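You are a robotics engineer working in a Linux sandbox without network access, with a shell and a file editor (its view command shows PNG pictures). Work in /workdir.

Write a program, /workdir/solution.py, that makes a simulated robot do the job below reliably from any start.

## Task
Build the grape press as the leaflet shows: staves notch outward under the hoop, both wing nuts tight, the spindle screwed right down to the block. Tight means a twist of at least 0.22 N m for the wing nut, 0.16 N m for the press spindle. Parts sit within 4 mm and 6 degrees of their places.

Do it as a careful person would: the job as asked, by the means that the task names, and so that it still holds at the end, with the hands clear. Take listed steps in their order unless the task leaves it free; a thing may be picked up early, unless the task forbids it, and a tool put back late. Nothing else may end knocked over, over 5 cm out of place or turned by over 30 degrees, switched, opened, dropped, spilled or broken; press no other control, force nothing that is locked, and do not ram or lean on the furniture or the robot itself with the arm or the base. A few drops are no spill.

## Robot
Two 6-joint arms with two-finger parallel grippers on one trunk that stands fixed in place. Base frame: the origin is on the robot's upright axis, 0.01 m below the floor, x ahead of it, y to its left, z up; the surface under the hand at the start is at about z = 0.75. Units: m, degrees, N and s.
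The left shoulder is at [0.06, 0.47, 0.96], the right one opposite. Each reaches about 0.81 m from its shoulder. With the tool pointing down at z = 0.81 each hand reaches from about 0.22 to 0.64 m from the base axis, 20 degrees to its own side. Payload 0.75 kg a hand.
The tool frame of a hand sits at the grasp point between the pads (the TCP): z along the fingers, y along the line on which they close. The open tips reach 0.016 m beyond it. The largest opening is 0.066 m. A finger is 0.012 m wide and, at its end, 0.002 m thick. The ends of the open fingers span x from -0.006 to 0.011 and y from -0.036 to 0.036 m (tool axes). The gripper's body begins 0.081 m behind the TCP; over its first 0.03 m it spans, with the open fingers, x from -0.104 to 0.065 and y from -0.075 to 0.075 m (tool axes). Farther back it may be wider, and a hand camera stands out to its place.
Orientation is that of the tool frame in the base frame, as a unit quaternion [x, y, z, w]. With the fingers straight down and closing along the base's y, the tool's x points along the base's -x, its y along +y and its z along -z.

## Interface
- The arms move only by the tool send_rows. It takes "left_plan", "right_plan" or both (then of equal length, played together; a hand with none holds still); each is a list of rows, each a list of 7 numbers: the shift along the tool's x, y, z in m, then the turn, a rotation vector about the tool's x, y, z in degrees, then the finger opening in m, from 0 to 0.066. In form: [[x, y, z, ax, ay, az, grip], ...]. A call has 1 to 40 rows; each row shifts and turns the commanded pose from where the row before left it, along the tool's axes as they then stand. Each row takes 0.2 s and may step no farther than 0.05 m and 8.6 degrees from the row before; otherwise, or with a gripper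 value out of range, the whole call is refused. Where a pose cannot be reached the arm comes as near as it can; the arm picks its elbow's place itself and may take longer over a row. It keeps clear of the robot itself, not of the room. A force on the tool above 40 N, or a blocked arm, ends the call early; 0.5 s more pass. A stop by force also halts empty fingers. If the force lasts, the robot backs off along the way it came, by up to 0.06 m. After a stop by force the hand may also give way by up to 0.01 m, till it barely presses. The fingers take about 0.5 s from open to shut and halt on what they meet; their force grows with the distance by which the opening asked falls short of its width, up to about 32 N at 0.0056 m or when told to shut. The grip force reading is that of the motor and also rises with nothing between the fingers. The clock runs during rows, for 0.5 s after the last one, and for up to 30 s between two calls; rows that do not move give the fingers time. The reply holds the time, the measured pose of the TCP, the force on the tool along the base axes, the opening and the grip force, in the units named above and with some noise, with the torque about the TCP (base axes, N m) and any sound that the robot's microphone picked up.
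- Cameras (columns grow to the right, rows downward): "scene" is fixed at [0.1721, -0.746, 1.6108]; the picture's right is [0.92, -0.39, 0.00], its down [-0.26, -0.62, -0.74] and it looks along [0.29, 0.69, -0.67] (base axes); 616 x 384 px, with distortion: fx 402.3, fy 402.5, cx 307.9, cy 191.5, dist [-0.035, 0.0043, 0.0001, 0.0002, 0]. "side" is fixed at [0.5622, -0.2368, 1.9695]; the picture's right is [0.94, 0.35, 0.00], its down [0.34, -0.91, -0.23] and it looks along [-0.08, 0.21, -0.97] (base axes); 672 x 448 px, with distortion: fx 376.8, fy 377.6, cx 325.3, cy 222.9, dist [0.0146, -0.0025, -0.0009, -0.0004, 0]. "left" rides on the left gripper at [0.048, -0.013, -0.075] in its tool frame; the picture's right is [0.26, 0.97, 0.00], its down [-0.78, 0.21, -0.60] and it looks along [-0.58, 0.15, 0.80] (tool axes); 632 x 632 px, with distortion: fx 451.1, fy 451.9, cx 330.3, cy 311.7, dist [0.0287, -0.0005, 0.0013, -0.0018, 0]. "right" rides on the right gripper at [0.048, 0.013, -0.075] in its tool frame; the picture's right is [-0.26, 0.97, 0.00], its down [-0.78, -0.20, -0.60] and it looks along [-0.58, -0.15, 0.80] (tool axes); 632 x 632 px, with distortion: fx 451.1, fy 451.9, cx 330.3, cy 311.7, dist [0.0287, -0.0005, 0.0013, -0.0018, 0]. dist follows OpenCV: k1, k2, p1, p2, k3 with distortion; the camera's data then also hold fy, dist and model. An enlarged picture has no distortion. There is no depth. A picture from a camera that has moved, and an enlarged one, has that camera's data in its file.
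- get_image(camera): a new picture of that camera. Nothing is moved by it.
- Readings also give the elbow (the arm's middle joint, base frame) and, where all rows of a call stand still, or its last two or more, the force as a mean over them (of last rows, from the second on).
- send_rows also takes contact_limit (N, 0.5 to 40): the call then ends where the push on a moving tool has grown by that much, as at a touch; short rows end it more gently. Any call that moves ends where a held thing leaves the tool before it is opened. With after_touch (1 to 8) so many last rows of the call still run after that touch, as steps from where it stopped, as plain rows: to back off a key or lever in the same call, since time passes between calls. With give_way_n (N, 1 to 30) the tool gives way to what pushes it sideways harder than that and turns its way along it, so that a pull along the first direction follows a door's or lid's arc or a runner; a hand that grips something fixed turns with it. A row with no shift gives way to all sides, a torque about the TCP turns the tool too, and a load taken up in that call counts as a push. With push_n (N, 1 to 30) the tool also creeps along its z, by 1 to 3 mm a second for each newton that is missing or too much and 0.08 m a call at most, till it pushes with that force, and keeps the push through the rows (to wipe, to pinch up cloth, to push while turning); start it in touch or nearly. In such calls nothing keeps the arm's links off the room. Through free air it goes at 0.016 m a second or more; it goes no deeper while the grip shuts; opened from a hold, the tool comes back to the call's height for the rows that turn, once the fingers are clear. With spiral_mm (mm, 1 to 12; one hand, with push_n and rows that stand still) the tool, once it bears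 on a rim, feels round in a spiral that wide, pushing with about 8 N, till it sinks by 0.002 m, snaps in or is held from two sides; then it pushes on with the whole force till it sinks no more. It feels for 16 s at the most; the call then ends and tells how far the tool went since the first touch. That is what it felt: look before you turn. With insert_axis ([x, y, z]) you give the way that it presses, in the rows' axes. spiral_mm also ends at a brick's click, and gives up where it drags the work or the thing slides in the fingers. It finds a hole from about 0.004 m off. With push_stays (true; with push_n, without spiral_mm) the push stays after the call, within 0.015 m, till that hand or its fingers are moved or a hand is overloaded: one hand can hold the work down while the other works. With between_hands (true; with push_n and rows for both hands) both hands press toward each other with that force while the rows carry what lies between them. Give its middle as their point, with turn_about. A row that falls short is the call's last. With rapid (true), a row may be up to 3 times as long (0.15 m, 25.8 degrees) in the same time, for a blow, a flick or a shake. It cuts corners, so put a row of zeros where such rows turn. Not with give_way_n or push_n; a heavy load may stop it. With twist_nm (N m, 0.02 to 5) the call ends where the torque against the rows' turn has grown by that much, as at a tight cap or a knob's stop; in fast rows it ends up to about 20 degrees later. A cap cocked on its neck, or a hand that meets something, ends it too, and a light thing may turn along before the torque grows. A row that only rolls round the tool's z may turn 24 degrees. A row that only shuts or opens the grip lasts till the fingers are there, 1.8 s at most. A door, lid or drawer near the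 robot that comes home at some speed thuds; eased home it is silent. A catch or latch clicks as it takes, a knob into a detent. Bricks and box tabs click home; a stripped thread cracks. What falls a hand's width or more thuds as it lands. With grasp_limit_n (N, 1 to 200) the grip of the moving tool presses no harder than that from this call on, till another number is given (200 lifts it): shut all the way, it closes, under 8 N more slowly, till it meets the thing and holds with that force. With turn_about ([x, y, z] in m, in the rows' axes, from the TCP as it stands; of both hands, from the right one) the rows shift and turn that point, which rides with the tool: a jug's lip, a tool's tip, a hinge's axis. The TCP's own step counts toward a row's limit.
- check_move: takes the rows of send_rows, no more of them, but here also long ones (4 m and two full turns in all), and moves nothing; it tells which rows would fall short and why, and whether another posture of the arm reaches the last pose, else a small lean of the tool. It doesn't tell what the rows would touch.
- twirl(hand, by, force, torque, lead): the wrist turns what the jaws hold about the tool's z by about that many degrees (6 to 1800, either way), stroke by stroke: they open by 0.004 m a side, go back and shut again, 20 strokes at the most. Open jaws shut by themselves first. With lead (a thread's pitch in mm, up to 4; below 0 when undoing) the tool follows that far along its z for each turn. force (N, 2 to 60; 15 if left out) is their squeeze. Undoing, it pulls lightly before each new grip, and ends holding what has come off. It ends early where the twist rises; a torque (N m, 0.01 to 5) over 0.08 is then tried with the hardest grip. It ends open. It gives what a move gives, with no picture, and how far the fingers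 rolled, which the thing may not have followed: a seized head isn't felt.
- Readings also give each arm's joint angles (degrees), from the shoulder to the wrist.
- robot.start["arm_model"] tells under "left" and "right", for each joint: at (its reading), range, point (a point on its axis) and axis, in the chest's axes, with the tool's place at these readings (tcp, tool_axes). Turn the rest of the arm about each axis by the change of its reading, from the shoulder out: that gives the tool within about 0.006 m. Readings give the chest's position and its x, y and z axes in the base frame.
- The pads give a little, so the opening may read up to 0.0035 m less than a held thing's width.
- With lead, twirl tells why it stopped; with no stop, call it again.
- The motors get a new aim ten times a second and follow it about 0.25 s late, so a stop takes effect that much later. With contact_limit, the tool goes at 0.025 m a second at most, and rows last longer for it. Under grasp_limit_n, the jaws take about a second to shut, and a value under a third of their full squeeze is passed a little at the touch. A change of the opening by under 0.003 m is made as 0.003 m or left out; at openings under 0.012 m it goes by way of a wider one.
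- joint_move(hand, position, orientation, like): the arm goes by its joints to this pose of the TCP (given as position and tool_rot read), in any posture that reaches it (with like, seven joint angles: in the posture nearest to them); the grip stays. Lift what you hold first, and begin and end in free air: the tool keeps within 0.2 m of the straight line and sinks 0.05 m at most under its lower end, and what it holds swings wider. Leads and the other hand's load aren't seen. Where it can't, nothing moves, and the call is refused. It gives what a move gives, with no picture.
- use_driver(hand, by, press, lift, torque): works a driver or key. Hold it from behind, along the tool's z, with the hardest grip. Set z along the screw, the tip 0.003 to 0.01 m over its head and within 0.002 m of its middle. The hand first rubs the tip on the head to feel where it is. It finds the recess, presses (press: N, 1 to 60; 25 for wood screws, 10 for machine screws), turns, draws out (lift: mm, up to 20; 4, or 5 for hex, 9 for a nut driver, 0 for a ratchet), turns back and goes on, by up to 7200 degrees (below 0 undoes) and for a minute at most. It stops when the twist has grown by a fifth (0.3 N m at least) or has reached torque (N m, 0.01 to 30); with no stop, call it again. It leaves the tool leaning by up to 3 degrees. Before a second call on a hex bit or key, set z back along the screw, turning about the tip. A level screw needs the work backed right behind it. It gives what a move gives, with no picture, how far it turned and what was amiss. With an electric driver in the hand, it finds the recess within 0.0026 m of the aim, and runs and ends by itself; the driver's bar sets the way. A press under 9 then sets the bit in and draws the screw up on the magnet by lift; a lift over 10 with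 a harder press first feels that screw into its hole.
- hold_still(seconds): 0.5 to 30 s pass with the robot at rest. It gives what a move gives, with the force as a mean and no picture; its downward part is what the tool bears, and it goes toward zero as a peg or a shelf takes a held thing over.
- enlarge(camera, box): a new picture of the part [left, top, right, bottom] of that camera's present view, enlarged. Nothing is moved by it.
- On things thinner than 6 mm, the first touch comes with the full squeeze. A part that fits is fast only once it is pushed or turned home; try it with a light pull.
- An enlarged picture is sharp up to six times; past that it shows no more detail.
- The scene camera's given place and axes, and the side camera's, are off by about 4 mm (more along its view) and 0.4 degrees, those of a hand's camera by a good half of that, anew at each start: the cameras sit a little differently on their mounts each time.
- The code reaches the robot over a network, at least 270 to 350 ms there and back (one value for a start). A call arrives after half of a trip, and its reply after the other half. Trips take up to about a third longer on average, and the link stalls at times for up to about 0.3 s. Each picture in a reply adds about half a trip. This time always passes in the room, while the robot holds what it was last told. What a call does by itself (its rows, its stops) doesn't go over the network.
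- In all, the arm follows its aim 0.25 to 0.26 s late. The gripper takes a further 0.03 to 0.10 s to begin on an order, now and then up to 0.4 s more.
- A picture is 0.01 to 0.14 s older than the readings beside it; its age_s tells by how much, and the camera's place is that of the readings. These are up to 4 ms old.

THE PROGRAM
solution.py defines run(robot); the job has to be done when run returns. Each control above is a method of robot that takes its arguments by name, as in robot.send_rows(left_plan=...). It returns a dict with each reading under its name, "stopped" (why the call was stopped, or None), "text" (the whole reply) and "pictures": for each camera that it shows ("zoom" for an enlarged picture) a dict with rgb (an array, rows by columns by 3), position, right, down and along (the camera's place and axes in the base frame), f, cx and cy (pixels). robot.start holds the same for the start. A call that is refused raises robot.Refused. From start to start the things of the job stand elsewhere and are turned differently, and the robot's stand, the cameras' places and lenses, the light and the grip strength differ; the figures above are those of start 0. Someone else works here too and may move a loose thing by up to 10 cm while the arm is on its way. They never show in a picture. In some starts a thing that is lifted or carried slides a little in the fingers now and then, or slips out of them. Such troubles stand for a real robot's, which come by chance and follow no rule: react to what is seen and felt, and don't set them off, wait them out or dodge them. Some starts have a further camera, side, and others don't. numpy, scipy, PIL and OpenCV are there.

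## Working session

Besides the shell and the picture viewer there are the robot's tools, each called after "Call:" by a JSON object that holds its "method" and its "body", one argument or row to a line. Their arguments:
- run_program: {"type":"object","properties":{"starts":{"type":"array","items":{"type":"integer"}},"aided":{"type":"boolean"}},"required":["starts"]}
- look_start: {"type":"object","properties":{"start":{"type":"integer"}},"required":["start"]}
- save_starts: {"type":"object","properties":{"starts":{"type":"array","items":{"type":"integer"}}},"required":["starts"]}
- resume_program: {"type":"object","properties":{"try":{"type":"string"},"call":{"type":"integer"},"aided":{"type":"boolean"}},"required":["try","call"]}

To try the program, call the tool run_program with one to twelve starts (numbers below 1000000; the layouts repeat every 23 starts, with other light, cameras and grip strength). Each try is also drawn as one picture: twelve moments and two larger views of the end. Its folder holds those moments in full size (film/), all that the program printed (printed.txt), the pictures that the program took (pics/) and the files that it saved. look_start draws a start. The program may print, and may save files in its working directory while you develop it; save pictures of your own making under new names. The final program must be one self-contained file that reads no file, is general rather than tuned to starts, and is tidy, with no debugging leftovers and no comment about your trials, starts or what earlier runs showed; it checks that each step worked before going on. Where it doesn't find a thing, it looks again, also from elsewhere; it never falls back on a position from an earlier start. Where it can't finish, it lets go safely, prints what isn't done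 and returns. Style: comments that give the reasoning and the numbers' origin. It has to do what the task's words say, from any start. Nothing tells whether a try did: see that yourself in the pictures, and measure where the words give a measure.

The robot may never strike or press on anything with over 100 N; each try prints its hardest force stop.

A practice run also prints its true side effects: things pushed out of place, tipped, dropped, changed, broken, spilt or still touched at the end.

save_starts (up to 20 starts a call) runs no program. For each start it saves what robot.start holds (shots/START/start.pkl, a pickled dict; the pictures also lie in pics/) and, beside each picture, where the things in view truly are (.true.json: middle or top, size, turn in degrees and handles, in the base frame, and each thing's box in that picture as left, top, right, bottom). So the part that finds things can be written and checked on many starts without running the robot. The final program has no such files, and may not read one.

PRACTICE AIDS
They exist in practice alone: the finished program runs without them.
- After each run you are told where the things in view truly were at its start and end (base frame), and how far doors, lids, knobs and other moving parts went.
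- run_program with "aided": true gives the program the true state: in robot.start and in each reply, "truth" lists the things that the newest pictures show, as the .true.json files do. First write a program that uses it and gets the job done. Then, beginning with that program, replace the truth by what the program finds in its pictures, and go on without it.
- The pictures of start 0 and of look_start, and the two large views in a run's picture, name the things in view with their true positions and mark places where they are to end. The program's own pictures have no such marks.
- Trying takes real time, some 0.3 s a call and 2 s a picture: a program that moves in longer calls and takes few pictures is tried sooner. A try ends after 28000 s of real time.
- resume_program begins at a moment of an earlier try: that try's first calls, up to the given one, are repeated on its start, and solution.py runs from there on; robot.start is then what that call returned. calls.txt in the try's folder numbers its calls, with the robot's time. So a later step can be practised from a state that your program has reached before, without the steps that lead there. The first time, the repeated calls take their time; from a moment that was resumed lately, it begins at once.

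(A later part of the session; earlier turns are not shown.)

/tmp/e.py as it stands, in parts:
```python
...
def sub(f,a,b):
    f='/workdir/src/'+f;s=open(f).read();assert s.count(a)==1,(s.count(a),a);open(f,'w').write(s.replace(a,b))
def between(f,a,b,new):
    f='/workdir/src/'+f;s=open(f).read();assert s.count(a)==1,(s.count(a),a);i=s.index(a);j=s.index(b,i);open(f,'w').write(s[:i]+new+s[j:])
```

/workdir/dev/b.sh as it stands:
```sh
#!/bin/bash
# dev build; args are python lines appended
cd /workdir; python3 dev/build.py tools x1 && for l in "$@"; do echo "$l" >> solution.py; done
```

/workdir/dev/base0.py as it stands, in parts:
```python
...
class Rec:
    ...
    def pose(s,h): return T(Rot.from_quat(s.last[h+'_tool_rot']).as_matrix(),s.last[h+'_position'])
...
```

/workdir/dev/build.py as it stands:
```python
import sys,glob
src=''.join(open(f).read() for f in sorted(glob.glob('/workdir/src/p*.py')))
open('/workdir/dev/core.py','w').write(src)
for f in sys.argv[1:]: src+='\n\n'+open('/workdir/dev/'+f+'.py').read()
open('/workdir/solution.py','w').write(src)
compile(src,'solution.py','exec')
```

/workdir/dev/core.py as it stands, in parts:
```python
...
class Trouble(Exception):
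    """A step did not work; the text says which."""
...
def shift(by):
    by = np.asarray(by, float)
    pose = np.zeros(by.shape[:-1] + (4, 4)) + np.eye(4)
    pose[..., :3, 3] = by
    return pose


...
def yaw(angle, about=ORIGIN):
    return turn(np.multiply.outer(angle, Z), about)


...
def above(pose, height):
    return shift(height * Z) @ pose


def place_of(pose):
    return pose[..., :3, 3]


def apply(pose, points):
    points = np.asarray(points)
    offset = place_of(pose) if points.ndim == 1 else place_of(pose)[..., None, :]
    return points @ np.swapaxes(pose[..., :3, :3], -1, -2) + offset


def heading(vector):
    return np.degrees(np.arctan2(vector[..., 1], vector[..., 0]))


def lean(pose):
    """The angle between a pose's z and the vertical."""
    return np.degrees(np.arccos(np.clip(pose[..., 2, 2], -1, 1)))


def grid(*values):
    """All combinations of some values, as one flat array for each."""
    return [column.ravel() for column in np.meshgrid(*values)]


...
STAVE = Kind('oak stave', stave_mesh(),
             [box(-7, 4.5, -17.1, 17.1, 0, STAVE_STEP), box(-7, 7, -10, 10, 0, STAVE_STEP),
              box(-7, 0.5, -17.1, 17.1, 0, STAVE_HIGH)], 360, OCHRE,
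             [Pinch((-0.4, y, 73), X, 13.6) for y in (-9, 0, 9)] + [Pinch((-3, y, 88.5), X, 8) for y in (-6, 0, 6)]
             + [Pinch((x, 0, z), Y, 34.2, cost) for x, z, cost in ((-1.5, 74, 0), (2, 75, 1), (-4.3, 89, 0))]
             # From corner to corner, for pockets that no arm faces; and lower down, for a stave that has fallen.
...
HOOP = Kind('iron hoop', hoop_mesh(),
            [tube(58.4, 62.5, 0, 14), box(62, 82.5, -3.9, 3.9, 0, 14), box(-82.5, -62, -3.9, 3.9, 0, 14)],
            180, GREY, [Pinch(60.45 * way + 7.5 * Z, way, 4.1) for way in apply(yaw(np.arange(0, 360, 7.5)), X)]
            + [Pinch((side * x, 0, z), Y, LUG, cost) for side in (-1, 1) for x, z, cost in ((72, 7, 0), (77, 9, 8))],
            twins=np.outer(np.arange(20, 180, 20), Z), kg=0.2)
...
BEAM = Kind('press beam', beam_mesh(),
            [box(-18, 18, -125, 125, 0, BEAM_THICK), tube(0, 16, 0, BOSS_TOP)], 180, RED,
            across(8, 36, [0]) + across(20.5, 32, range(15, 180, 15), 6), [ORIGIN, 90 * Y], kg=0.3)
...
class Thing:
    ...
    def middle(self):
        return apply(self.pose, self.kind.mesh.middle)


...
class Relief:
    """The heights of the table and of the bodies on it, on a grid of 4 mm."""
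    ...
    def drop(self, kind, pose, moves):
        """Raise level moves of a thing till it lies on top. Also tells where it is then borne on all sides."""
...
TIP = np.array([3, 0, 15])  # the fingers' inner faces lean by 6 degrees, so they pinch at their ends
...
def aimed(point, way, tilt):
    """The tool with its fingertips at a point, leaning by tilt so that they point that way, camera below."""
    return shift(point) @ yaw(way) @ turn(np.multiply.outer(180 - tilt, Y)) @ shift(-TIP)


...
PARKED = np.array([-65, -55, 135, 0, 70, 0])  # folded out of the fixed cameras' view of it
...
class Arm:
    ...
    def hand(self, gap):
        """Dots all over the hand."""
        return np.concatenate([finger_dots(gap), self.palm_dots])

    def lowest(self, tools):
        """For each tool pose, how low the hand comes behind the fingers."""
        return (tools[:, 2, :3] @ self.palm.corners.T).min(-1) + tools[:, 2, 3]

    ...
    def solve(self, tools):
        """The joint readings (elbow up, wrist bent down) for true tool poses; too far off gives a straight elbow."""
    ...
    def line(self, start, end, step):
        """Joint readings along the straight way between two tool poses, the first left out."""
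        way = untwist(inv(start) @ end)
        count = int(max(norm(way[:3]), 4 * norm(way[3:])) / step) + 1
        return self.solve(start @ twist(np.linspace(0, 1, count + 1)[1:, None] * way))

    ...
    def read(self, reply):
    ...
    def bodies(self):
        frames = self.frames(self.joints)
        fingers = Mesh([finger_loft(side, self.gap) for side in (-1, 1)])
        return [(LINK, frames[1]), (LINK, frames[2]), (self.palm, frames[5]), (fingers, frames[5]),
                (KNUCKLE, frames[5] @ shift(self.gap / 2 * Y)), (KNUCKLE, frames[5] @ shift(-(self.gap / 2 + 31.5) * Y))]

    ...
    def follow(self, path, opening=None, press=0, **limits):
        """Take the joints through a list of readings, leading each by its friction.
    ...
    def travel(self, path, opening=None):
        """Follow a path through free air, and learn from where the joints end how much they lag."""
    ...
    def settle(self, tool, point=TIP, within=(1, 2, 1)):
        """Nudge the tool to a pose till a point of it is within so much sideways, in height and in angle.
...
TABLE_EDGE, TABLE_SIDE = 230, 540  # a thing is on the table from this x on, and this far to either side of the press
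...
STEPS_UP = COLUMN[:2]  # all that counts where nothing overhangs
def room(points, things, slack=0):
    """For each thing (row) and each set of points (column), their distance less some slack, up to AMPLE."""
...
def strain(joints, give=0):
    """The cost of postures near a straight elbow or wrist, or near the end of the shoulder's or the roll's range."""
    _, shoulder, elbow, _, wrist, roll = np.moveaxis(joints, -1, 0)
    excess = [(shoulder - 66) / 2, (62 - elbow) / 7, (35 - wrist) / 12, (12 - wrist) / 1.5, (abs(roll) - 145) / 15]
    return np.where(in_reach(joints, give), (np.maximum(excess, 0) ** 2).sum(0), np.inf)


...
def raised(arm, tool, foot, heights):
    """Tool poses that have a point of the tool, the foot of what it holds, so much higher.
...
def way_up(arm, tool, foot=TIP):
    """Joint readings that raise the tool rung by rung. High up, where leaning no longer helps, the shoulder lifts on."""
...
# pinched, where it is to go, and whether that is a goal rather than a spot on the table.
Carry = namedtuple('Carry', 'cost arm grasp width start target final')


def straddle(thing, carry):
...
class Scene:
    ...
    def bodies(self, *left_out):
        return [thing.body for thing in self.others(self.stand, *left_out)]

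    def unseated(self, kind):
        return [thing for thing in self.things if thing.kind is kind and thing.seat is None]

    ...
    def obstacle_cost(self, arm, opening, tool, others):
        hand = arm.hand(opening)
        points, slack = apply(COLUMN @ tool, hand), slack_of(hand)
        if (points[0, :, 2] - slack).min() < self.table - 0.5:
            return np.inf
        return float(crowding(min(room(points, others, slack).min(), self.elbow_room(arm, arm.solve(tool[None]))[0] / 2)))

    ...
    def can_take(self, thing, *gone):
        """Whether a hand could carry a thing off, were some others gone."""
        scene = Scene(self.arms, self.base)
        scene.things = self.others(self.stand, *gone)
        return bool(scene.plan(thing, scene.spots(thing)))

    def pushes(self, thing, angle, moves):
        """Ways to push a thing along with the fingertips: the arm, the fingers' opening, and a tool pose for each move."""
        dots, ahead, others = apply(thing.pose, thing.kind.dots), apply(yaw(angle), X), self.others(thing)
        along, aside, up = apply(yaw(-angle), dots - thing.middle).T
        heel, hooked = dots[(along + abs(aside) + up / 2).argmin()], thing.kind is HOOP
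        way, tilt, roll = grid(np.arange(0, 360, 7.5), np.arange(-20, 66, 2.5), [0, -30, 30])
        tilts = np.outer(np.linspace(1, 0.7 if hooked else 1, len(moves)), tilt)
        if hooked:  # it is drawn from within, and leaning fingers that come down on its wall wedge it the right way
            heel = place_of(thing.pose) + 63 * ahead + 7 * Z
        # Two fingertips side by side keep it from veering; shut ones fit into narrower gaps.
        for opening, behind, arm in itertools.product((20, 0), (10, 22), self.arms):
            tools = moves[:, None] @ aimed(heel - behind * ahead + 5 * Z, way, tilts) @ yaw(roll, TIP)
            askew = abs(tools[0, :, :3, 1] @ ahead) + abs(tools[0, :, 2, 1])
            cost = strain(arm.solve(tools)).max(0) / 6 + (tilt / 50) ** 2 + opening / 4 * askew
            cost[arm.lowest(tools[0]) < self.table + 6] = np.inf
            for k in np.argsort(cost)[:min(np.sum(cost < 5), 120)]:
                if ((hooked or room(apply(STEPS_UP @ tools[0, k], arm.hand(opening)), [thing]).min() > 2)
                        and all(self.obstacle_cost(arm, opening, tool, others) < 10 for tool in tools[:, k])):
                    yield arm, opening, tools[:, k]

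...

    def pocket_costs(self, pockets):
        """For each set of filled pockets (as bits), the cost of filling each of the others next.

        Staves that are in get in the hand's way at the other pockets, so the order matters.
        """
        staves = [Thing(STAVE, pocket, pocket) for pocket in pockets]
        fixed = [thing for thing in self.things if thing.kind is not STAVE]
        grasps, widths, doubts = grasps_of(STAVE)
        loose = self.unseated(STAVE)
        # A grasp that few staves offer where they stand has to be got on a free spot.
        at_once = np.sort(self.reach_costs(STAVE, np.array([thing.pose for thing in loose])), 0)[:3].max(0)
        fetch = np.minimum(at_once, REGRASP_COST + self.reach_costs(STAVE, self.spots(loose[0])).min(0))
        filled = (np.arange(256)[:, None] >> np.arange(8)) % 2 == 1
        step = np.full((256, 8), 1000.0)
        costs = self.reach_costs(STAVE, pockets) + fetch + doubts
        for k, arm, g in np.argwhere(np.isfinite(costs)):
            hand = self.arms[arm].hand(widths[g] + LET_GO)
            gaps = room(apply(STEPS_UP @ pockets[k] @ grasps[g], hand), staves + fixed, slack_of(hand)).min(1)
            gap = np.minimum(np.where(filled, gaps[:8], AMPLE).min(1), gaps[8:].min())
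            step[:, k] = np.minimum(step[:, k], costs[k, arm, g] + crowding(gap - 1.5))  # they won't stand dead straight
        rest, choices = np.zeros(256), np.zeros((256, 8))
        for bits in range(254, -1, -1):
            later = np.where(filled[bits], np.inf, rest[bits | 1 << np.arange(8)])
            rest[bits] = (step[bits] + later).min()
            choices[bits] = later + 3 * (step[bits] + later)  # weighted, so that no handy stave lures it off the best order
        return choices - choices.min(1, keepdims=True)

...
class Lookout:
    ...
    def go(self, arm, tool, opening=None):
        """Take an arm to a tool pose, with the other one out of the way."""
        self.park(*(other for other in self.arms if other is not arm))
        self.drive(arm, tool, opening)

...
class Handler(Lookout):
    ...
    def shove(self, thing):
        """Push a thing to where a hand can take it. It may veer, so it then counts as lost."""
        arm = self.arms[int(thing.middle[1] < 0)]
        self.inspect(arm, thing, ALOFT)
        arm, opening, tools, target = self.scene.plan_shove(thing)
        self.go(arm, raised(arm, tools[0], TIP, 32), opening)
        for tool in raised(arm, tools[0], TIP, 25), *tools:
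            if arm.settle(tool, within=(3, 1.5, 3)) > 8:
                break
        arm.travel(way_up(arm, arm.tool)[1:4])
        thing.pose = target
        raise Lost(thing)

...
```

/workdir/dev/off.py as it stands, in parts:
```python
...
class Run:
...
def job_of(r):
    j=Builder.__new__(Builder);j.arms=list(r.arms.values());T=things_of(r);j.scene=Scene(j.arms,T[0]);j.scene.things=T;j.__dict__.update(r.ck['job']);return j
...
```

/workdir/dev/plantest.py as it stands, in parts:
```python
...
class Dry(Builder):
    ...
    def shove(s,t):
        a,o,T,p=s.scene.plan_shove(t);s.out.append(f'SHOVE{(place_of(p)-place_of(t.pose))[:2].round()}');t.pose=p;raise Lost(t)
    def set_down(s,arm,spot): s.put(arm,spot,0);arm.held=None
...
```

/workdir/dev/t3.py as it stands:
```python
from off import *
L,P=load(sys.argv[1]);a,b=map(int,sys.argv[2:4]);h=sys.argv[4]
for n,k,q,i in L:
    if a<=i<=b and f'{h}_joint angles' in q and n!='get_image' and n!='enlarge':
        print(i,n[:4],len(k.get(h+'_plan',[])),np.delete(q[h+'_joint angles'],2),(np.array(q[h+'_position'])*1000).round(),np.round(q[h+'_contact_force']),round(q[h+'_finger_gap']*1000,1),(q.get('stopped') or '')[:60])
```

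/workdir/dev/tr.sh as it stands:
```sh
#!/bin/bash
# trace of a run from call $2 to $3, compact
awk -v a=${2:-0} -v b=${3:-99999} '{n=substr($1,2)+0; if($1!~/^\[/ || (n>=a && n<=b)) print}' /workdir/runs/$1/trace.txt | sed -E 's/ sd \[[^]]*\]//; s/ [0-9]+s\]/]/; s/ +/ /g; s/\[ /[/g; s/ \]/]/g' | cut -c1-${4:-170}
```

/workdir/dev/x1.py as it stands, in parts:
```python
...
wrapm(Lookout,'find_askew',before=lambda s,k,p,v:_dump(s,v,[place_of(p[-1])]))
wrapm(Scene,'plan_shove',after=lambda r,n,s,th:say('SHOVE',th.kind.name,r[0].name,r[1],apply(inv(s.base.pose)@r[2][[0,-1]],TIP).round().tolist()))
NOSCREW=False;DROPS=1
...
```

```bash
cd /workdir; python3 - <<'E'
exec(open('/tmp/e.py').read())
between('p4_plan.py','    def pushes(self, thing, angle, moves):','    def pocket_costs','''    def pushes(self, thing, angle, moves, press=0):
        """Ways to move a thing along with the fingertips: from behind, or bearing on its top with so many newtons."""
        dots, ahead, others = apply(thing.pose, thing.kind.dots), apply(yaw(angle), X), self.others(thing)
        along, aside, up = apply(yaw(-angle), dots - thing.middle).T
        heel, hooked = dots[(along + abs(aside) + up / 2).argmin()], thing.kind is HOOP
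        way, tilt, roll = grid(np.arange(0, 360, 7.5), np.arange(-20, 66, 2.5), [0, -30, 30, -60, 60])
        tilts = np.outer(np.linspace(1, 0.7 if hooked else 1, len(moves)), tilt)
        if hooked:  # it is drawn from within, and leaning fingers that come down on its wall wedge it the right way
            heel = place_of(thing.pose) + 63 * ahead + 7 * Z
        # Two fingertips side by side keep it from veering; shut ones fit into narrower gaps.
        touches = [(opening, heel - behind * ahead + 5 * Z) for opening in (20, 0) for behind in (10, 22)]
        if press:
            touches = [(0, thing.middle + max(along.max() - 20, 0) * ahead + (up.max() + 2) * Z)]
        for (opening, point), arm in itertools.product(touches, self.arms):
            tools = moves[:, None] @ aimed(point, way, tilts) @ yaw(roll, TIP)
            askew = abs(tools[0, :, :3, 1] @ ahead) + abs(tools[0, :, 2, 1])
            cost = strain(arm.solve(tools)).max(0) / 6 + (tilt / 50) ** 2 + (roll / 60) ** 4 + opening / 4 * askew
            cost[arm.lowest(tools[0]) < self.table + 6] = np.inf
            for k in np.argsort(cost)[:min(np.sum(cost < 5), 120)]:
                if ((hooked or press or room(apply(STEPS_UP @ tools[0, k], arm.hand(opening)), [thing]).min() > 2)
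                        and all(self.obstacle_cost(arm, opening, tool, others) < 10 for tool in tools[:, k])):
                    yield Push(arm, opening, tools[:, k], press)

    def plan_shove(self, thing):
        """A short push, best towards the robot, after which a hand can take a thing; and its pose then."""
        if thing.kind is BEAM and abs(lean(thing.pose) - 90) < 30:  # pushed near its top edge, it falls flat
            angle = heading(-thing.pose[:3, 2])
            for push in self.pushes(thing, angle, shift(apply(yaw(angle), [(0, 0, 22), (20, 0, 24), (50, 0, 26)]))):
                return push, thing.pose
        relief, handy = Relief(self.table, self.bodies(thing)), [350, np.clip(thing.middle[1], -300, 300), self.table]
        cost = {(length, angle): norm(thing.middle + apply(yaw(angle), length * X) - handy) + 1.1 * length
                for length in (40, 80, 120) for angle in range(0, 360, 15)}
        flat = thing.kind is STAVE and lean(thing.pose) > 70
        for press, (length, angle) in itertools.product((0, 4) if flat else (0,), sorted(cost, key=cost.get)):
            moves = shift(np.outer(np.arange(0, length + 21, 20), apply(yaw(angle), X)))
            poses = relief.drop(thing.kind, thing.pose, moves[:-1])[0] @ thing.pose
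            ends = apply(poses[[0, -1]], thing.kind.dots)[..., 0].min(1)
            # It must not run into anything, nor get near the table's edge.
            if np.diff(poses[:, 2, 3]).max() < 3 and ends[1] > min(ends[0], TABLE_EDGE + 20):
                push = next(self.pushes(thing, angle, moves, press), None)
                if push and self.can_take(Thing(thing.kind, poses[-1]), thing):
                    return push, poses[-1]
        raise Trouble(f'no hand can get at the {thing.kind.name}')

''')
sub('p4_plan.py','''Carry = namedtuple('Carry', 'cost arm grasp width start target final')
''','''Carry = namedtuple('Carry', 'cost arm grasp width start target final')
Push = namedtuple('Push', 'arm opening tools press')
''')
between('p6_job.py','        arm, opening, tools, target = self.scene.plan_shove(thing)','        thing.pose = target','''        (arm, opening, tools, press), target = self.scene.plan_shove(thing)
        self.go(arm, raised(arm, tools[0], TIP, 32), opening)
        for tool in raised(arm, tools[0], TIP, 25), *(tools[:1] if press else tools):
            if arm.settle(tool, within=(3, 1.5, 3)) > 8:
                break
        if press:
            first, last = above(tools[[0, -1]], -4)  # a stave is hollow by that much
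            arm.follow(arm.line(arm.tool, first, 1.5), press=press)
            arm.follow(arm.line(first, last, 4), press=press)
        arm.travel(way_up(arm, arm.tool)[1:4])
''')
E
sed -i "s/r\[0\].name,r\[1\],apply(inv(s.base.pose)@r\[2\]\[\[0,-1\]\],TIP)/r[0].arm.name,r[0].opening,r[0].press,apply(inv(s.base.pose)@r[0].tools[[0,-1]],TIP)/" dev/x1.py; sed -i 's/a,o,T,p=s.scene.plan_shove/_,p=s.scene.plan_shove/' dev/plantest.py; grep -n plan_shove dev/*.py | grep -v core.py | cut -c1-150
python3 dev/build.py; cat > dev/t1.py <<'E'
from off import *
r=Run('064_start79',496);j=job_of(r);s=j.scene
for a in j.arms: a.joints=PARKED+0.
th=s.unseated(STAVE)[0];t=time.time()
p,T=s.plan_shove(th);print(time.time()-t,p.arm.name,p.opening,p.press,apply(inv(s.base.pose)@p.tools,TIP),p.arm.solve(p.tools));print(inv(s.base.pose)@th.pose)
E
timeout 300 dev/py t1.py; dev/tr.sh 064_start79 440 500 150 | tail -22; ls runs/064_start79 | grep ck_
```

```text
dev/plantest.py:38:        _,p=s.scene.plan_shove(t);s.out.append(f'SHOVE{(place_of(p)-place_of(t.pose))[:2].round()}');t.pose=p;raise Lost(t)
dev/x1.py:114:wrapm(Scene,'plan_shove',after=lambda r,n,s,th:say('SHOVE',th.kind.name,r[0].arm.name,r[0].opening,r[0].press,apply(inv(s.base.pose)@r[0
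42.56713366508484 left 0 4 [[140.1   87.79  15.86]
 [128.39 104.01  15.86]
 [116.69 120.23  15.86]
 [104.98 136.44  15.86]] [[ 26.67  59.92  53.59  24.92  29.92   1.03]
 [ 25.57  55.98  61.71  28.81  26.43  -4.  ]
 [ 24.39  52.63  68.66  33.22  23.65  -9.59]
 [ 23.14  49.67  74.83  38.22  21.44 -15.81]]
[[ -0.02   1.    -0.04 158.61]
 [  0.     0.04   1.    16.66]
 [  1.     0.02  -0.     6.9 ]
 [  0.     0.     0.     1.  ]]
[463] PUT oak stave [-38.7 -38.7 36. 0. -135.] gap 13.0
[465] settle 1.0 1 [0.3 -0.5 0.8 -0. 0.2 -0.1] q [47.5 32.2 63.4 6.5 53. -0.7]
[468] check_hold sup 0.68 n 390 [0.3 0.2 -0.6 0. 0.6 0.2]
[468] check_hold sup 0.68 n 389 [0.3 0.2 -0.6 0. 0.6 0.2]
[469] settle 1.0 1 [0.1 -0. 1. 0.5 0.6 -0.2] q [47.5 32.5 63.5 6.5 52.6 -0.7]
[470] settle 0.9 1 [-0.3 0.3 0.8 0.1 0.2 0.3] q [47.7 35. 72.5 6.4 40.5 -0.3]
[473] check_hold sup 0.60 n 365 [0.2 0.3 0.4 0.1 0.1 -0.]
[473] check_hold sup 0.67 n 358 [1.9 0.4 1.1 -0.2 -0.8 -0.6]
[474] settle 0.7 1 [0. 0.2 0.7 0.1 0.3 0.3] q [47.7 35.2 72.5 6.4 40.3 -0.3]
[477] settle 0.9 3 [-0.1 -0.2 -0.8 -0. -0.2 -0.] q [47.8 35.9 74.1 6.3 37.6 -0.6]
[478] lower [0.5 -0.4 -4.8 -0.2 -0.1 -0.3]
[479] lower [0.6 0.7 -0.7 0.2 -0.1 0.1]
[482] check_hold sup 0.60 n 302 [-0.8 -0. -0.6 -0.5 0.3 -0.1]
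[482] check_hold sup 0.60 n 304 [-0.8 -0. -0.7 -0.5 0.3 -0.2]
[482] misfit [0.7 0.2 0.3 0.4]
[482] put True 19
[484] grip 28.2 gap 27.8
[488] LEFT [-38.7 -39.4 35.8 0.2 -134.2]
[488] CKPT oak stave real 1176 cpu 169
[496] inspected oak stave [158.6 16.7 6.9 90.1 175.2]
[496] GAVE UP no hand can get at the oak stave
[496] CKPT gave up real 1230 cpu 202
ck_100.pkl
ck_1214.pkl
ck_189.pkl
ck_229.pkl
ck_269.pkl
ck_307.pkl
ck_348.pkl
ck_415.pkl
ck_451.pkl
ck_488.pkl
ck_496.pkl
ck_547.pkl
ck_583.pkl
ck_648.pkl
ck_814.pkl
ck_998.pkl
d0109_001_check_place0.jpg
d0111_002_check_place0.jpg
d0116_003_check_hold0.jpg
d0116_004_check_hold0.jpg
d0122_005_check_hold0.jpg
d0122_005_check_hold1.jpg
d0122_005_check_hold2.jpg
d0122_006_check_hold0.jpg
d0122_006_check_hold1.jpg
d0122_006_check_hold2.jpg
d0122_007_check_hold0.jpg
d0122_007_check_hold1.jpg
d0122_007_check_hold2.jpg
d0135_008_check_hold0.jpg
d0135_008_check_hold1.jpg
d0135_008_check_hold2.jpg
d0135_009_check_hold0.jpg
d0135_009_check_hold1.jpg
d0135_009_check_hold2.jpg
d0160_010_check_place0.jpg
d0162_011_check_place0.jpg
d0170_012_check_hold0.jpg
d0170_012_check_hold1.jpg
d0170_012_check_hold2.jpg
d0170_013_check_hold0.jpg
d0170_013_check_hold1.jpg
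d0170_013_check_hold2.jpg
d0170_014_check_hold0.jpg
d0170_014_check_hold1.jpg
d0170_014_check_hold2.jpg
d0175_015_check_hold0.jpg
d0175_015_check_hold1.jpg
d0175_015_check_hold2.jpg
d0175_016_check_hold0.jpg
d0175_016_check_hold1.jpg
d0175_016_check_hold2.jpg
d0175_017_check_hold0.jpg
d0175_017_check_hold1.jpg
d0175_017_check_hold2.jpg
d0183_018_check_hold0.jpg
d0183_018_check_hold1.jpg
d0183_018_check_hold2.jpg
d0183_019_check_hold0.jpg
d0183_019_check_hold1.jpg
d0183_019_check_hold2.jpg
d0183_020_check_hold0.jpg
d0183_020_check_hold1.jpg
d0183_020_check_hold2.jpg
d0196_021_check_place0.jpg
d0198_022_check_place0.jpg
d0203_023_check_hold0.jpg
d0203_024_check_hold0.jpg
d0208_025_check_hold0.jpg
d0208_025_check_hold1.jpg
d0208_025_check_hold2.jpg
d0208_026_check_hold0.jpg
d0208_026_check_hold1.jpg
d0208_026_check_hold2.jpg
d0213_027_check_hold0.jpg
d0213_027_check_hold1.jpg
d0213_027_check_hold2.jpg
d0213_028_check_hold0.jpg
d0213_028_check_hold1.jpg
d0213_028_check_hold2.jpg
d0223_029_check_hold0.jpg
d0223_029_check_hold1.jpg
d0223_029_check_hold2.jpg
d0223_030_check_hold0.jpg
d0223_030_check_hold1.jpg
d0223_030_check_hold2.jpg
d0236_031_check_place0.jpg
d0238_032_check_place0.jpg
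d0241_033_check_hold0.jpg
d0241_034_check_hold0.jpg
d0247_035_check_hold0.jpg
d0247_035_check_hold1.jpg
d0247_035_check_hold2.jpg
d0247_036_check_hold0.jpg
d0247_036_check_hold1.jpg
d0247_036_check_hold2.jpg
d0251_037_check_hold0.jpg
d0251_037_check_hold1.jpg
d0251_037_check_hold2.jpg
d0251_038_check_hold0.jpg
d0251_038_check_hold1.jpg
d0251_038_check_hold2.jpg
d0263_039_check_hold0.jpg
d0263_039_check_hold1.jpg
d0263_039_check_hold2.jpg
d0263_040_check_hold0.jpg
d0263_040_check_hold1.jpg
d0263_040_check_hold2.jpg
d0276_041_check_place0.jpg
d0278_042_check_place0.jpg
d0282_043_check_hold0.jpg
d0282_044_check_hold0.jpg
d0287_045_check_hold0.jpg
d0287_045_check_hold1.jpg
d0287_045_check_hold2.jpg
d0287_046_check_hold0.jpg
d0287_046_check_hold1.jpg
d0287_046_check_hold2.jpg
d0292_047_check_hold0.jpg
d0292_047_check_hold1.jpg
d0292_047_check_hold2.jpg
d0292_048_check_hold0.jpg
d0292_048_check_hold1.jpg
d0292_048_check_hold2.jpg
d0301_049_check_hold0.jpg
d0301_049_check_hold1.jpg
d0301_049_check_hold2.jpg
d0301_050_check_hold0.jpg
d0301_050_check_hold1.jpg
d0301_050_check_hold2.jpg
d0313_051_check_place0.jpg
d0315_052_check_place0.jpg
d0318_053_check_hold0.jpg
d0318_054_check_hold0.jpg
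d0323_055_check_hold0.jpg
d0323_055_check_hold1.jpg
d0323_055_check_hold2.jpg
d0323_056_check_hold0.jpg
d0323_056_check_hold1.jpg
d0323_056_check_hold2.jpg
d0328_057_check_hold0.jpg
d0328_057_check_hold1.jpg
d0328_057_check_hold2.jpg
d0328_058_check_hold0.jpg
d0328_058_check_hold1.jpg
d0328_058_check_hold2.jpg
d0342_059_check_hold0.jpg
d0342_059_check_hold1.jpg
d0342_059_check_hold2.jpg
d0342_060_check_hold0.jpg
d0342_060_check_hold1.jpg
d0342_060_check_hold2.jpg
d0355_061_check_place0.jpg
d0357_062_check_place0.jpg
d0360_063_check_hold0.jpg
d0360_064_check_hold0.jpg
d0366_065_check_hold0.jpg
d0366_065_check_hold1.jpg
d0366_065_check_hold2.jpg
d0366_066_check_hold0.jpg
d0366_066_check_hold1.jpg
d0366_066_check_hold2.jpg
d0388_081_check_place0.jpg
d0390_082_check_place0.jpg
d0393_083_check_hold0.jpg
d0393_084_check_hold0.jpg
d0398_085_check_hold0.jpg
d0398_085_check_hold1.jpg
d0398_085_check_hold2.jpg
d0398_086_check_hold0.jpg
d0398_086_check_hold1.jpg
d0398_086_check_hold2.jpg
d0403_087_check_hold0.jpg
d0403_087_check_hold1.jpg
d0403_087_check_hold2.jpg
d0403_088_check_hold0.jpg
d0403_088_check_hold1.jpg
d0403_088_check_hold2.jpg
d0409_089_check_hold0.jpg
d0409_089_check_hold1.jpg
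d0409_089_check_hold2.jpg
d0409_090_check_hold0.jpg
d0409_090_check_hold1.jpg
d0409_090_check_hold2.jpg
d0422_091_check_place0.jpg
d0424_092_check_place0.jpg
d0427_093_check_hold0.jpg
d0427_094_check_hold0.jpg
d0432_095_check_hold0.jpg
d0432_095_check_hold1.jpg
d0432_095_check_hold2.jpg
d0432_096_check_hold0.jpg
d0432_096_check_hold1.jpg
d0432_096_check_hold2.jpg
d0437_097_check_hold0.jpg
d0437_097_check_hold1.jpg
d0437_097_check_hold2.jpg
d0437_098_check_hold0.jpg
d0437_098_check_hold1.jpg
d0437_098_check_hold2.jpg
d0445_099_check_hold0.jpg
d0445_099_check_hold1.jpg
d0445_099_check_hold2.jpg
d0445_100_check_hold0.jpg
d0445_100_check_hold1.jpg
d0445_100_check_hold2.jpg
d0458_101_check_place0.jpg
d0460_102_check_place0.jpg
d0463_103_check_hold0.jpg
d0463_104_check_hold0.jpg
d0468_105_check_hold0.jpg
d0468_105_check_hold1.jpg
d0468_105_check_hold2.jpg
d0468_106_check_hold0.jpg
d0468_106_check_hold1.jpg
d0468_106_check_hold2.jpg
d0473_107_check_hold0.jpg
d0473_107_check_hold1.jpg
d0473_107_check_hold2.jpg
d0473_108_check_hold0.jpg
d0473_108_check_hold1.jpg
d0473_108_check_hold2.jpg
d0482_109_check_hold0.jpg
d0482_109_check_hold1.jpg
d0482_109_check_hold2.jpg
d0482_110_check_hold0.jpg
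d0482_110_check_hold1.jpg
d0482_110_check_hold2.jpg
d0505_111_check_place0.jpg
d0507_112_check_place0.jpg
d0514_113_check_hold0.jpg
d0514_114_check_hold0.jpg
d0519_115_check_hold0.jpg
d0519_115_check_hold1.jpg
d0519_115_check_hold2.jpg
d0519_116_check_hold0.jpg
d0519_116_check_hold1.jpg
d0519_116_check_hold2.jpg
d0529_117_check_hold0.jpg
d0529_117_check_hold1.jpg
d0529_117_check_hold2.jpg
d0529_118_check_hold0.jpg
d0529_118_check_hold1.jpg
d0529_118_check_hold2.jpg
d0533_119_check_hold0.jpg
d0533_119_check_hold1.jpg
d0533_119_check_hold2.jpg
d0533_120_check_hold0.jpg
d0533_120_check_hold1.jpg
d0533_120_check_hold2.jpg
d0541_121_check_hold0.jpg
d0541_121_check_hold1.jpg
d0541_121_check_hold2.jpg
d0541_122_check_hold0.jpg
d0541_122_check_hold1.jpg
d0541_122_check_hold2.jpg
d0555_123_check_place0.jpg
d0557_124_check_place0.jpg
d0563_125_check_hold0.jpg
d0563_126_check_hold0.jpg
d0568_127_check_hold0.jpg
d0568_127_check_hold1.jpg
d0568_127_check_hold2.jpg
d0568_128_check_hold0.jpg
d0568_128_check_hold1.jpg
d0568_128_check_hold2.jpg
d0577_129_check_hold0.jpg
d0577_129_check_hold1.jpg
d0577_129_check_hold2.jpg
d0577_130_check_hold0.jpg
d0577_130_check_hold1.jpg
d0577_130_check_hold2.jpg
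d0591_131_check_place0.jpg
d0594_132_check_place0.jpg
d0599_133_check_hold0.jpg
d0599_134_check_hold0.jpg
d0621_135_check_place0.jpg
d0623_136_check_place0.jpg
d0627_137_check_hold0.jpg
d0627_138_check_hold0.jpg
d0632_139_check_hold0.jpg
d0632_139_check_hold1.jpg
d0632_139_check_hold2.jpg
d0632_140_check_hold0.jpg
d0632_140_check_hold1.jpg
d0632_140_check_hold2.jpg
d0642_141_check_hold0.jpg
d0642_141_check_hold1.jpg
d0642_141_check_hold2.jpg
d0642_142_check_hold0.jpg
d0642_142_check_hold1.jpg
d0642_142_check_hold2.jpg
d0655_143_check_place0.jpg
d0657_144_check_place0.jpg
d0660_145_check_hold0.jpg
d0660_146_check_hold0.jpg
d0665_147_check_hold0.jpg
d0665_147_check_hold1.jpg
d0665_147_check_hold2.jpg
d0665_148_check_hold0.jpg
d0665_148_check_hold1.jpg
d0665_148_check_hold2.jpg
d0673_149_check_hold0.jpg
d0673_149_check_hold1.jpg
d0673_149_check_hold2.jpg
d0673_150_check_hold0.jpg
d0673_150_check_hold1.jpg
d0673_150_check_hold2.jpg
d0821_151_check_place0.jpg
d0823_152_check_place0.jpg
d0827_153_check_hold0.jpg
d0827_154_check_hold0.jpg
d0830_155_check_hold0.jpg
d0830_156_check_hold0.jpg
d0833_157_check_hold0.jpg
d0833_158_check_hold0.jpg
d0845_159_check_place0.jpg
d0847_160_check_place0.jpg
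d0852_161_check_hold0.jpg
d0852_162_check_hold0.jpg
d0857_163_check_hold0.jpg
d0857_163_check_hold1.jpg
d0857_163_check_hold2.jpg
d0857_164_check_hold0.jpg
d0857_164_check_hold1.jpg
d0857_164_check_hold2.jpg
d0871_165_check_hold0.jpg
d0871_165_check_hold1.jpg
d0871_165_check_hold2.jpg
d0871_166_check_hold0.jpg
d0871_166_check_hold1.jpg
d0871_166_check_hold2.jpg
d0871_167_check_hold0.jpg
d0871_167_check_hold1.jpg
d0871_167_check_hold2.jpg
d1007_168_check_place0.jpg
d1009_169_check_place0.jpg
d1013_170_check_hold0.jpg
d1013_171_check_hold0.jpg
d1013_172_check_hold0.jpg
d1017_173_check_hold0.jpg
d1017_174_check_hold0.jpg
d1020_175_check_hold0.jpg
d1020_176_check_hold0.jpg
d1031_177_check_place0.jpg
d1034_178_check_place0.jpg
d1038_179_check_hold0.jpg
d1038_180_check_hold0.jpg
d1044_181_check_hold0.jpg
d1044_181_check_hold1.jpg
d1044_181_check_hold2.jpg
d1044_182_check_hold0.jpg
d1044_182_check_hold1.jpg
d1044_182_check_hold2.jpg
d1056_183_check_hold0.jpg
d1056_183_check_hold1.jpg
d1056_183_check_hold2.jpg
d1056_184_check_hold0.jpg
d1056_184_check_hold1.jpg
d1056_184_check_hold2.jpg
```

```bash
cd /workdir; dev/b.sh "HASTY=False" "STOP='oak stave'"
```

```text
(no output)
```

Call:
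{"method": "resume_program", "body": {
  "try": "064_start79",
  "call": 488,
  "aided": true
}}

```text
start 79: the program ran to its end; ended at 2300 s after 339 calls; force stops 0; side effects: none; picture: runs/065_start79/film.png
truly, at the start (base frame, m): oak stave middle [0.334, 0.328, 0.797], turned -74.0 degrees; oak stave middle [0.495, 0.38, 0.797], turned 174.0 degrees; oak stave middle [0.408, 0.4, 0.797], turned -131.0 degrees; oak stave middle [0.34, 0.232, 0.797], turned -130.0 degrees; oak stave middle [0.505, 0.527, 0.797], turned 97.0 degrees; oak stave middle [0.585, 0.371, 0.797], turned 174.0 degrees; oak stave middle [0.578, 0.307, 0.797], turned 174.0 degrees; oak stave middle [0.469, 0.187, 0.797], turned 59.0 degrees; iron hoop middle [0.732, 0.341, 0.757], turned -20.0 degrees; pressing plate middle [0.238, -0.28, 0.77], turned -28.0 degrees; pressing block middle [0.507, -0.147, 0.792], turned -17.0 degrees; press beam middle [0.644, -0.286, 0.761], turned 151.0 degrees; wing nut middle [0.368, -0.264, 0.761], turned -60.0 degrees; wing nut middle [0.41, -0.372, 0.761], turned 50.0 degrees; press spindle middle [0.462, -0.237, 0.767], turned 23.0 degrees
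truly, at the end (base frame, m): oak stave middle [0.699, 0.072, 0.757], turned 71.0 degrees; oak stave middle [0.512, 0.09, 0.833], turned 85.0 degrees; oak stave middle [0.561, 0.029, 0.833], turned -7.0 degrees; oak stave middle [0.54, -0.007, 0.833], turned -51.0 degrees; oak stave middle [0.472, 0.078, 0.833], turned 129.0 degrees; oak stave middle [0.501, -0.02, 0.833], turned -95.0 degrees; oak stave middle [0.464, 0.0, 0.833], turned -140.0 degrees; oak stave middle [0.549, 0.07, 0.833], turned 39.0 degrees; iron hoop middle [0.732, 0.341, 0.757], turned -20.0 degrees; pressing plate middle [0.506, 0.035, 0.824], turned -159.0 degrees; pressing block middle [0.507, -0.147, 0.792], turned -17.0 degrees; press beam middle [0.644, -0.286, 0.761], turned 151.0 degrees; wing nut middle [0.368, -0.264, 0.761], turned -60.0 degrees; wing nut middle [0.41, -0.372, 0.761], turned 50.0 degrees; press spindle middle [0.462, -0.237, 0.767], turned 23.0 degrees
resume 064_start79/ck_488 869.4
lost oak stave 504
lost oak stave 530
lost oak stave 562
lost oak stave 589
lost oak stave 616
lost oak stave 644
lost oak stave 670
lost oak stave 697
lost oak stave 725
lost oak stave 751
lost oak stave 785
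lost oak stave 813
Stopped: the oak stave does not go into its place. Not done: the staves, the hoop, the block, the beam, the wing nuts, the spindle.
```

```bash
cd /workdir; dev/tr.sh 065_start79 488 830 170 | grep -E "SHOVE|FOUND" | head -14; timeout 60 dev/py t3.py 065_start79 496 504 left | cut -c1-150
```

```text
[497] SHOVE oak stave left 0 4 [[140.0, 88.0, 16.0], [105.0, 136.0, 16.0]]
[516] FOUND oak stave [160.3 16.4 5.8 90. 177.5] ([0.673, 0.083, 0.757], 82.0, 90, [0.75, 0.764])
[524] SHOVE oak stave left 0 4 [[151.0, 92.0, 16.0], [130.0, 148.0, 16.0]]
[542] FOUND oak stave [163.8 15.4 5.3 89.9 -135.4] ([0.677, 0.081, 0.757], 81.0, 90, [0.75, 0.764])
[550] SHOVE oak stave left 0 4 [[152.0, 82.0, 15.0], [117.0, 131.0, 15.0]]
[574] FOUND oak stave [161.7 15.6 5.6 89.8 -176.6] ([0.681, 0.081, 0.757], 73.0, 90, [0.75, 0.764])
[582] SHOVE oak stave left 0 4 [[155.0, 83.0, 16.0], [96.0, 164.0, 16.0]]
[601] FOUND oak stave [162.9 15. 5.6 89.7 -174.9] ([0.683, 0.08, 0.757], 73.0, 90, [0.75, 0.764])
[609] SHOVE oak stave left 0 4 [[158.0, 82.0, 16.0], [123.0, 131.0, 16.0]]
[628] FOUND oak stave [163.6 14.7 5.8 89.8 178.4] ([0.685, 0.079, 0.757], 71.0, 90, [0.75, 0.764])
[636] SHOVE oak stave left 0 4 [[160.0, 81.0, 17.0], [101.0, 162.0, 17.0]]
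[656] FOUND oak stave [164.8 14. 5.8 89.8 176.1] ([0.688, 0.078, 0.757], 70.0, 90, [0.75, 0.764])
[664] SHOVE oak stave left 0 4 [[163.0, 79.0, 16.0], [104.0, 160.0, 16.0]]
[682] FOUND oak stave [165.9 13.4 5.9 89.8 173.6] ([0.69, 0.076, 0.757], 68.0, 90, [0.75, 0.764])
498 send 16 [ 25.3  58.2  50.3  29.7  37.9 -39. ] [655. 122. 821.] [ 5. -2.  4.] 0.0 
499 send 2 [ 25.3  58.9  50.5  30.3  36.8 -39.5] [656. 122. 814.] [ 4. -1.  4.] 0.0 
500 send 5 [ 25.2  61.7  50.1  31.7  35.4 -41.2] [654. 123. 787.] [-20.   9.   6.] 0.0 
501 send 2 [ 24.9  61.7  50.1  32.6  35.1 -41.8] [657. 124. 788.] [-14.   5.   4.] 0.0 
502 send 5 [ 25.   62.8  49.9  32.5  34.5 -42. ] [656. 125. 777.] [-0.  2.  7.] 0.0 
503 send 17 [ 21.8  52.3  71.7  44.6  26.6 -58.4] [626. 176. 776.] [18. -8. -6.] 0.0 
504 send 5 [ 21.8  47.4  72.   39.2  30.1 -52.2] [626. 176. 820.] [ 7. -4. -9.] 0.0 
```

View /workdir/runs/065_start79/film.png

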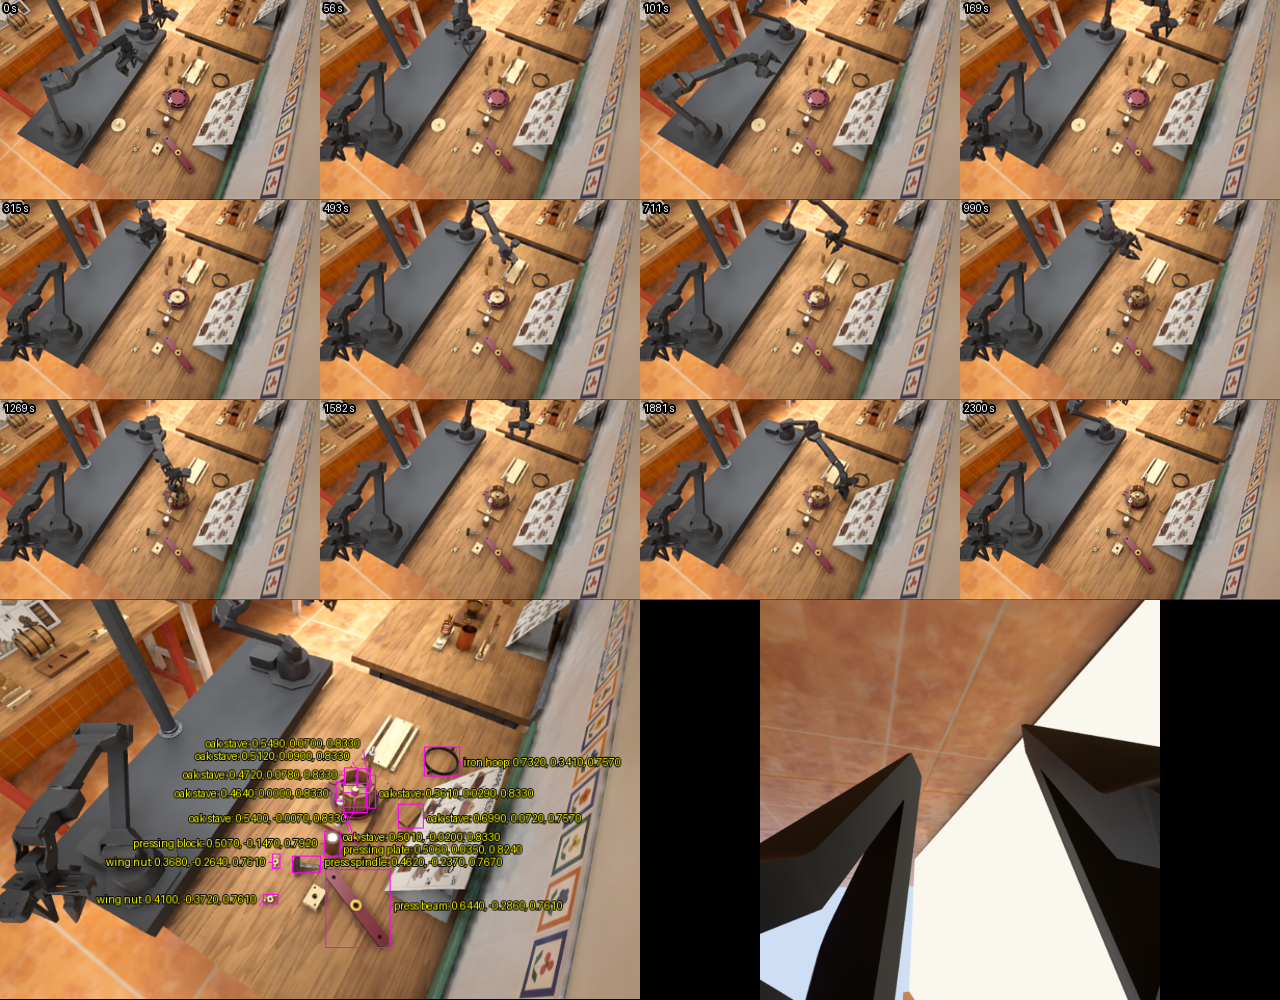

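```bash
cd /workdir; timeout 60 dev/py t3.py 065_start79 524 616 left | awk '$NF=="0.0"' | cut -c1-120
```

```text
525 send 16 [ 25.6  56.4  56.5  30.9  26.9 -34.8] [665. 129. 819.] [3. 0. 2.] 0.0 
526 send 2 [ 25.6  57.   56.5  31.1  26.5 -35.1] [665. 130. 812.] [-5.  3.  5.] 0.0 
527 send 5 [ 25.6  59.8  56.   33.8  24.3 -38.1] [666. 129. 789.] [-17.   7.   8.] 0.0 
528 send 6 [ 25.6  60.3  55.5  34.9  23.4 -38.8] [669. 128. 788.] [-12.   6.  13.] 0.0 
529 send 17 [ 21.1  53.6  71.6  51.9  19.3 -60.1] [650. 187. 775.] [16. -8. -8.] 0.0 
530 send 5 [ 21.   48.3  72.1  43.6  22.3 -51.1] [652. 186. 823.] [ 17.  -7. -10.] 0.0 
531 send 33 [-25.  -35.  104.9   0.8  80.   -0.8] [ 296.  577. 1171.] [7. 3. 8.] 0.0 
532 join 0 [-64.6 -54.5 134.9   0.2  70.4  -0.2] [ 139.  636. 1058.] [2. 4. 8.] 0.0 
551 send 16 [ 24.7  59.6  50.6  37.1  33.4 -45.6] [665. 119. 816.] [-6.  2.  5.] 0.0 
552 send 2 [ 24.7  60.2  50.7  37.4  32.5 -46. ] [666. 119. 811.] [-12.   4.   6.] 0.0 
553 send 2 [ 24.5  60.2  51.1  39.3  31.7 -47.8] [668. 120. 810.] [ 7. -4.  1.] 0.0 
554 send 2 [ 24.1  60.2  51.1  41.3  32.2 -49.7] [668. 121. 812.] [ 7. -4. -3.] 0.0 
555 send 5 [ 24.6  62.9  49.8  39.3  31.  -48.2] [668. 120. 789.] [-18.   8.   7.] 0.0 
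556 send 2 [ 25.   62.8  49.7  37.1  30.4 -46.1] [668. 119. 789.] [ 2. -0. -2.] 0.0 
557 send 2 [ 25.2  62.7  49.7  35.8  30.3 -44.9] [668. 119. 789.] [-1.  1. -1.] 0.0 
558 send 2 [ 24.7  62.9  49.6  39.1  30.8 -47.8] [668. 119. 789.] [-1. -2.  5.] 0.0 
559 send 2 [ 25.   62.9  49.6  37.6  30.7 -46.5] [668. 119. 788.] [ 4. -1.  3.] 0.0 
560 send 6 [ 24.7  63.2  49.6  40.   30.3 -48.9] [669. 118. 788.] [-4.  1. 14.] 0.0 
561 send 17 [ 21.3  53.5  71.8  57.2  24.  -70.6] [636. 172. 776.] [17. -8. -6.] 0.0 
562 send 5 [ 21.2  48.2  72.6  50.2  26.9 -63.1] [636. 172. 821.] [17. -6. -9.] 0.0 
563 send 35 [-25.1 -34.9 104.8   0.9  80.3  -0.9] [ 295.  577. 1170.] [8. 2. 7.] 0.0 
564 join 0 [-65.  -54.3 134.8   0.1  70.4  -0.5] [ 138.  637. 1058.] [3. 4. 7.] 0.0 
583 send 14 [ 24.5  60.1  48.9  35.7  34.2 -44.4] [670. 120. 820.] [3. 0. 4.] 0.0 
584 send 2 [ 24.5  60.9  48.9  36.9  33.7 -45.2] [669. 119. 812.] [ 0. -0.  4.] 0.0 
585 send 2 [ 24.3  60.9  48.9  37.7  33.6 -46.3] [670. 120. 813.] [ 2. -2.  2.] 0.0 
586 send 5 [ 24.4  63.5  48.8  39.2  31.8 -48.3] [669. 120. 788.] [-21.   9.   7.] 0.0 
587 send 5 [ 24.5  64.5  48.7  39.8  31.  -48.7] [668. 120. 777.] [-20.  10.  12.] 0.0 
588 send 28 [ 18.3  49.   81.7  68.1  23.  -84.4] [620. 209. 775.] [15. -6. -8.] 0.0 
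589 send 5 [ 18.3  43.5  82.2  59.6  25.3 -74.8] [621. 207. 821.] [ 15.  -6. -10.] 0.0 
590 send 31 [-25.6 -35.  104.7   1.   80.1  -1. ] [ 295.  578. 1171.] [8. 3. 8.] 0.0 
591 join 0 [-64.3 -54.5 134.8   0.   70.4   0.2] [ 140.  636. 1059.] [3. 4. 6.] 0.0 
610 send 17 [ 26.3  58.9  51.4  28.2  29.2 -31.4] [670. 118. 819.] [-2.  1.  4.] 0.0 
611 send 2 [ 26.3  59.5  51.5  29.   28.1 -32.5] [671. 117. 813.] [ 5. -2.  4.] 0.0 
612 send 5 [ 26.3  62.5  50.8  30.1  26.3 -33.8] [671. 119. 786.] [-8.  3.  6.] 0.0 
613 send 2 [ 25.9  62.5  50.9  33.6  26.4 -37. ] [672. 118. 788.] [15. -7. -4.] 0.0 
614 send 5 [ 26.3  63.4  50.8  31.4  25.8 -34.5] [669. 118. 776.] [-12.   7.  12.] 0.0 
615 send 18 [ 22.9  53.1  72.3  50.   18.3 -56.8] [641. 172. 776.] [16. -6. -9.] 0.0 
616 send 5 [ 22.9  47.9  72.7  41.3  21.6 -47.4] [642. 171. 823.] [16. -6. -9.] 0.0 
```

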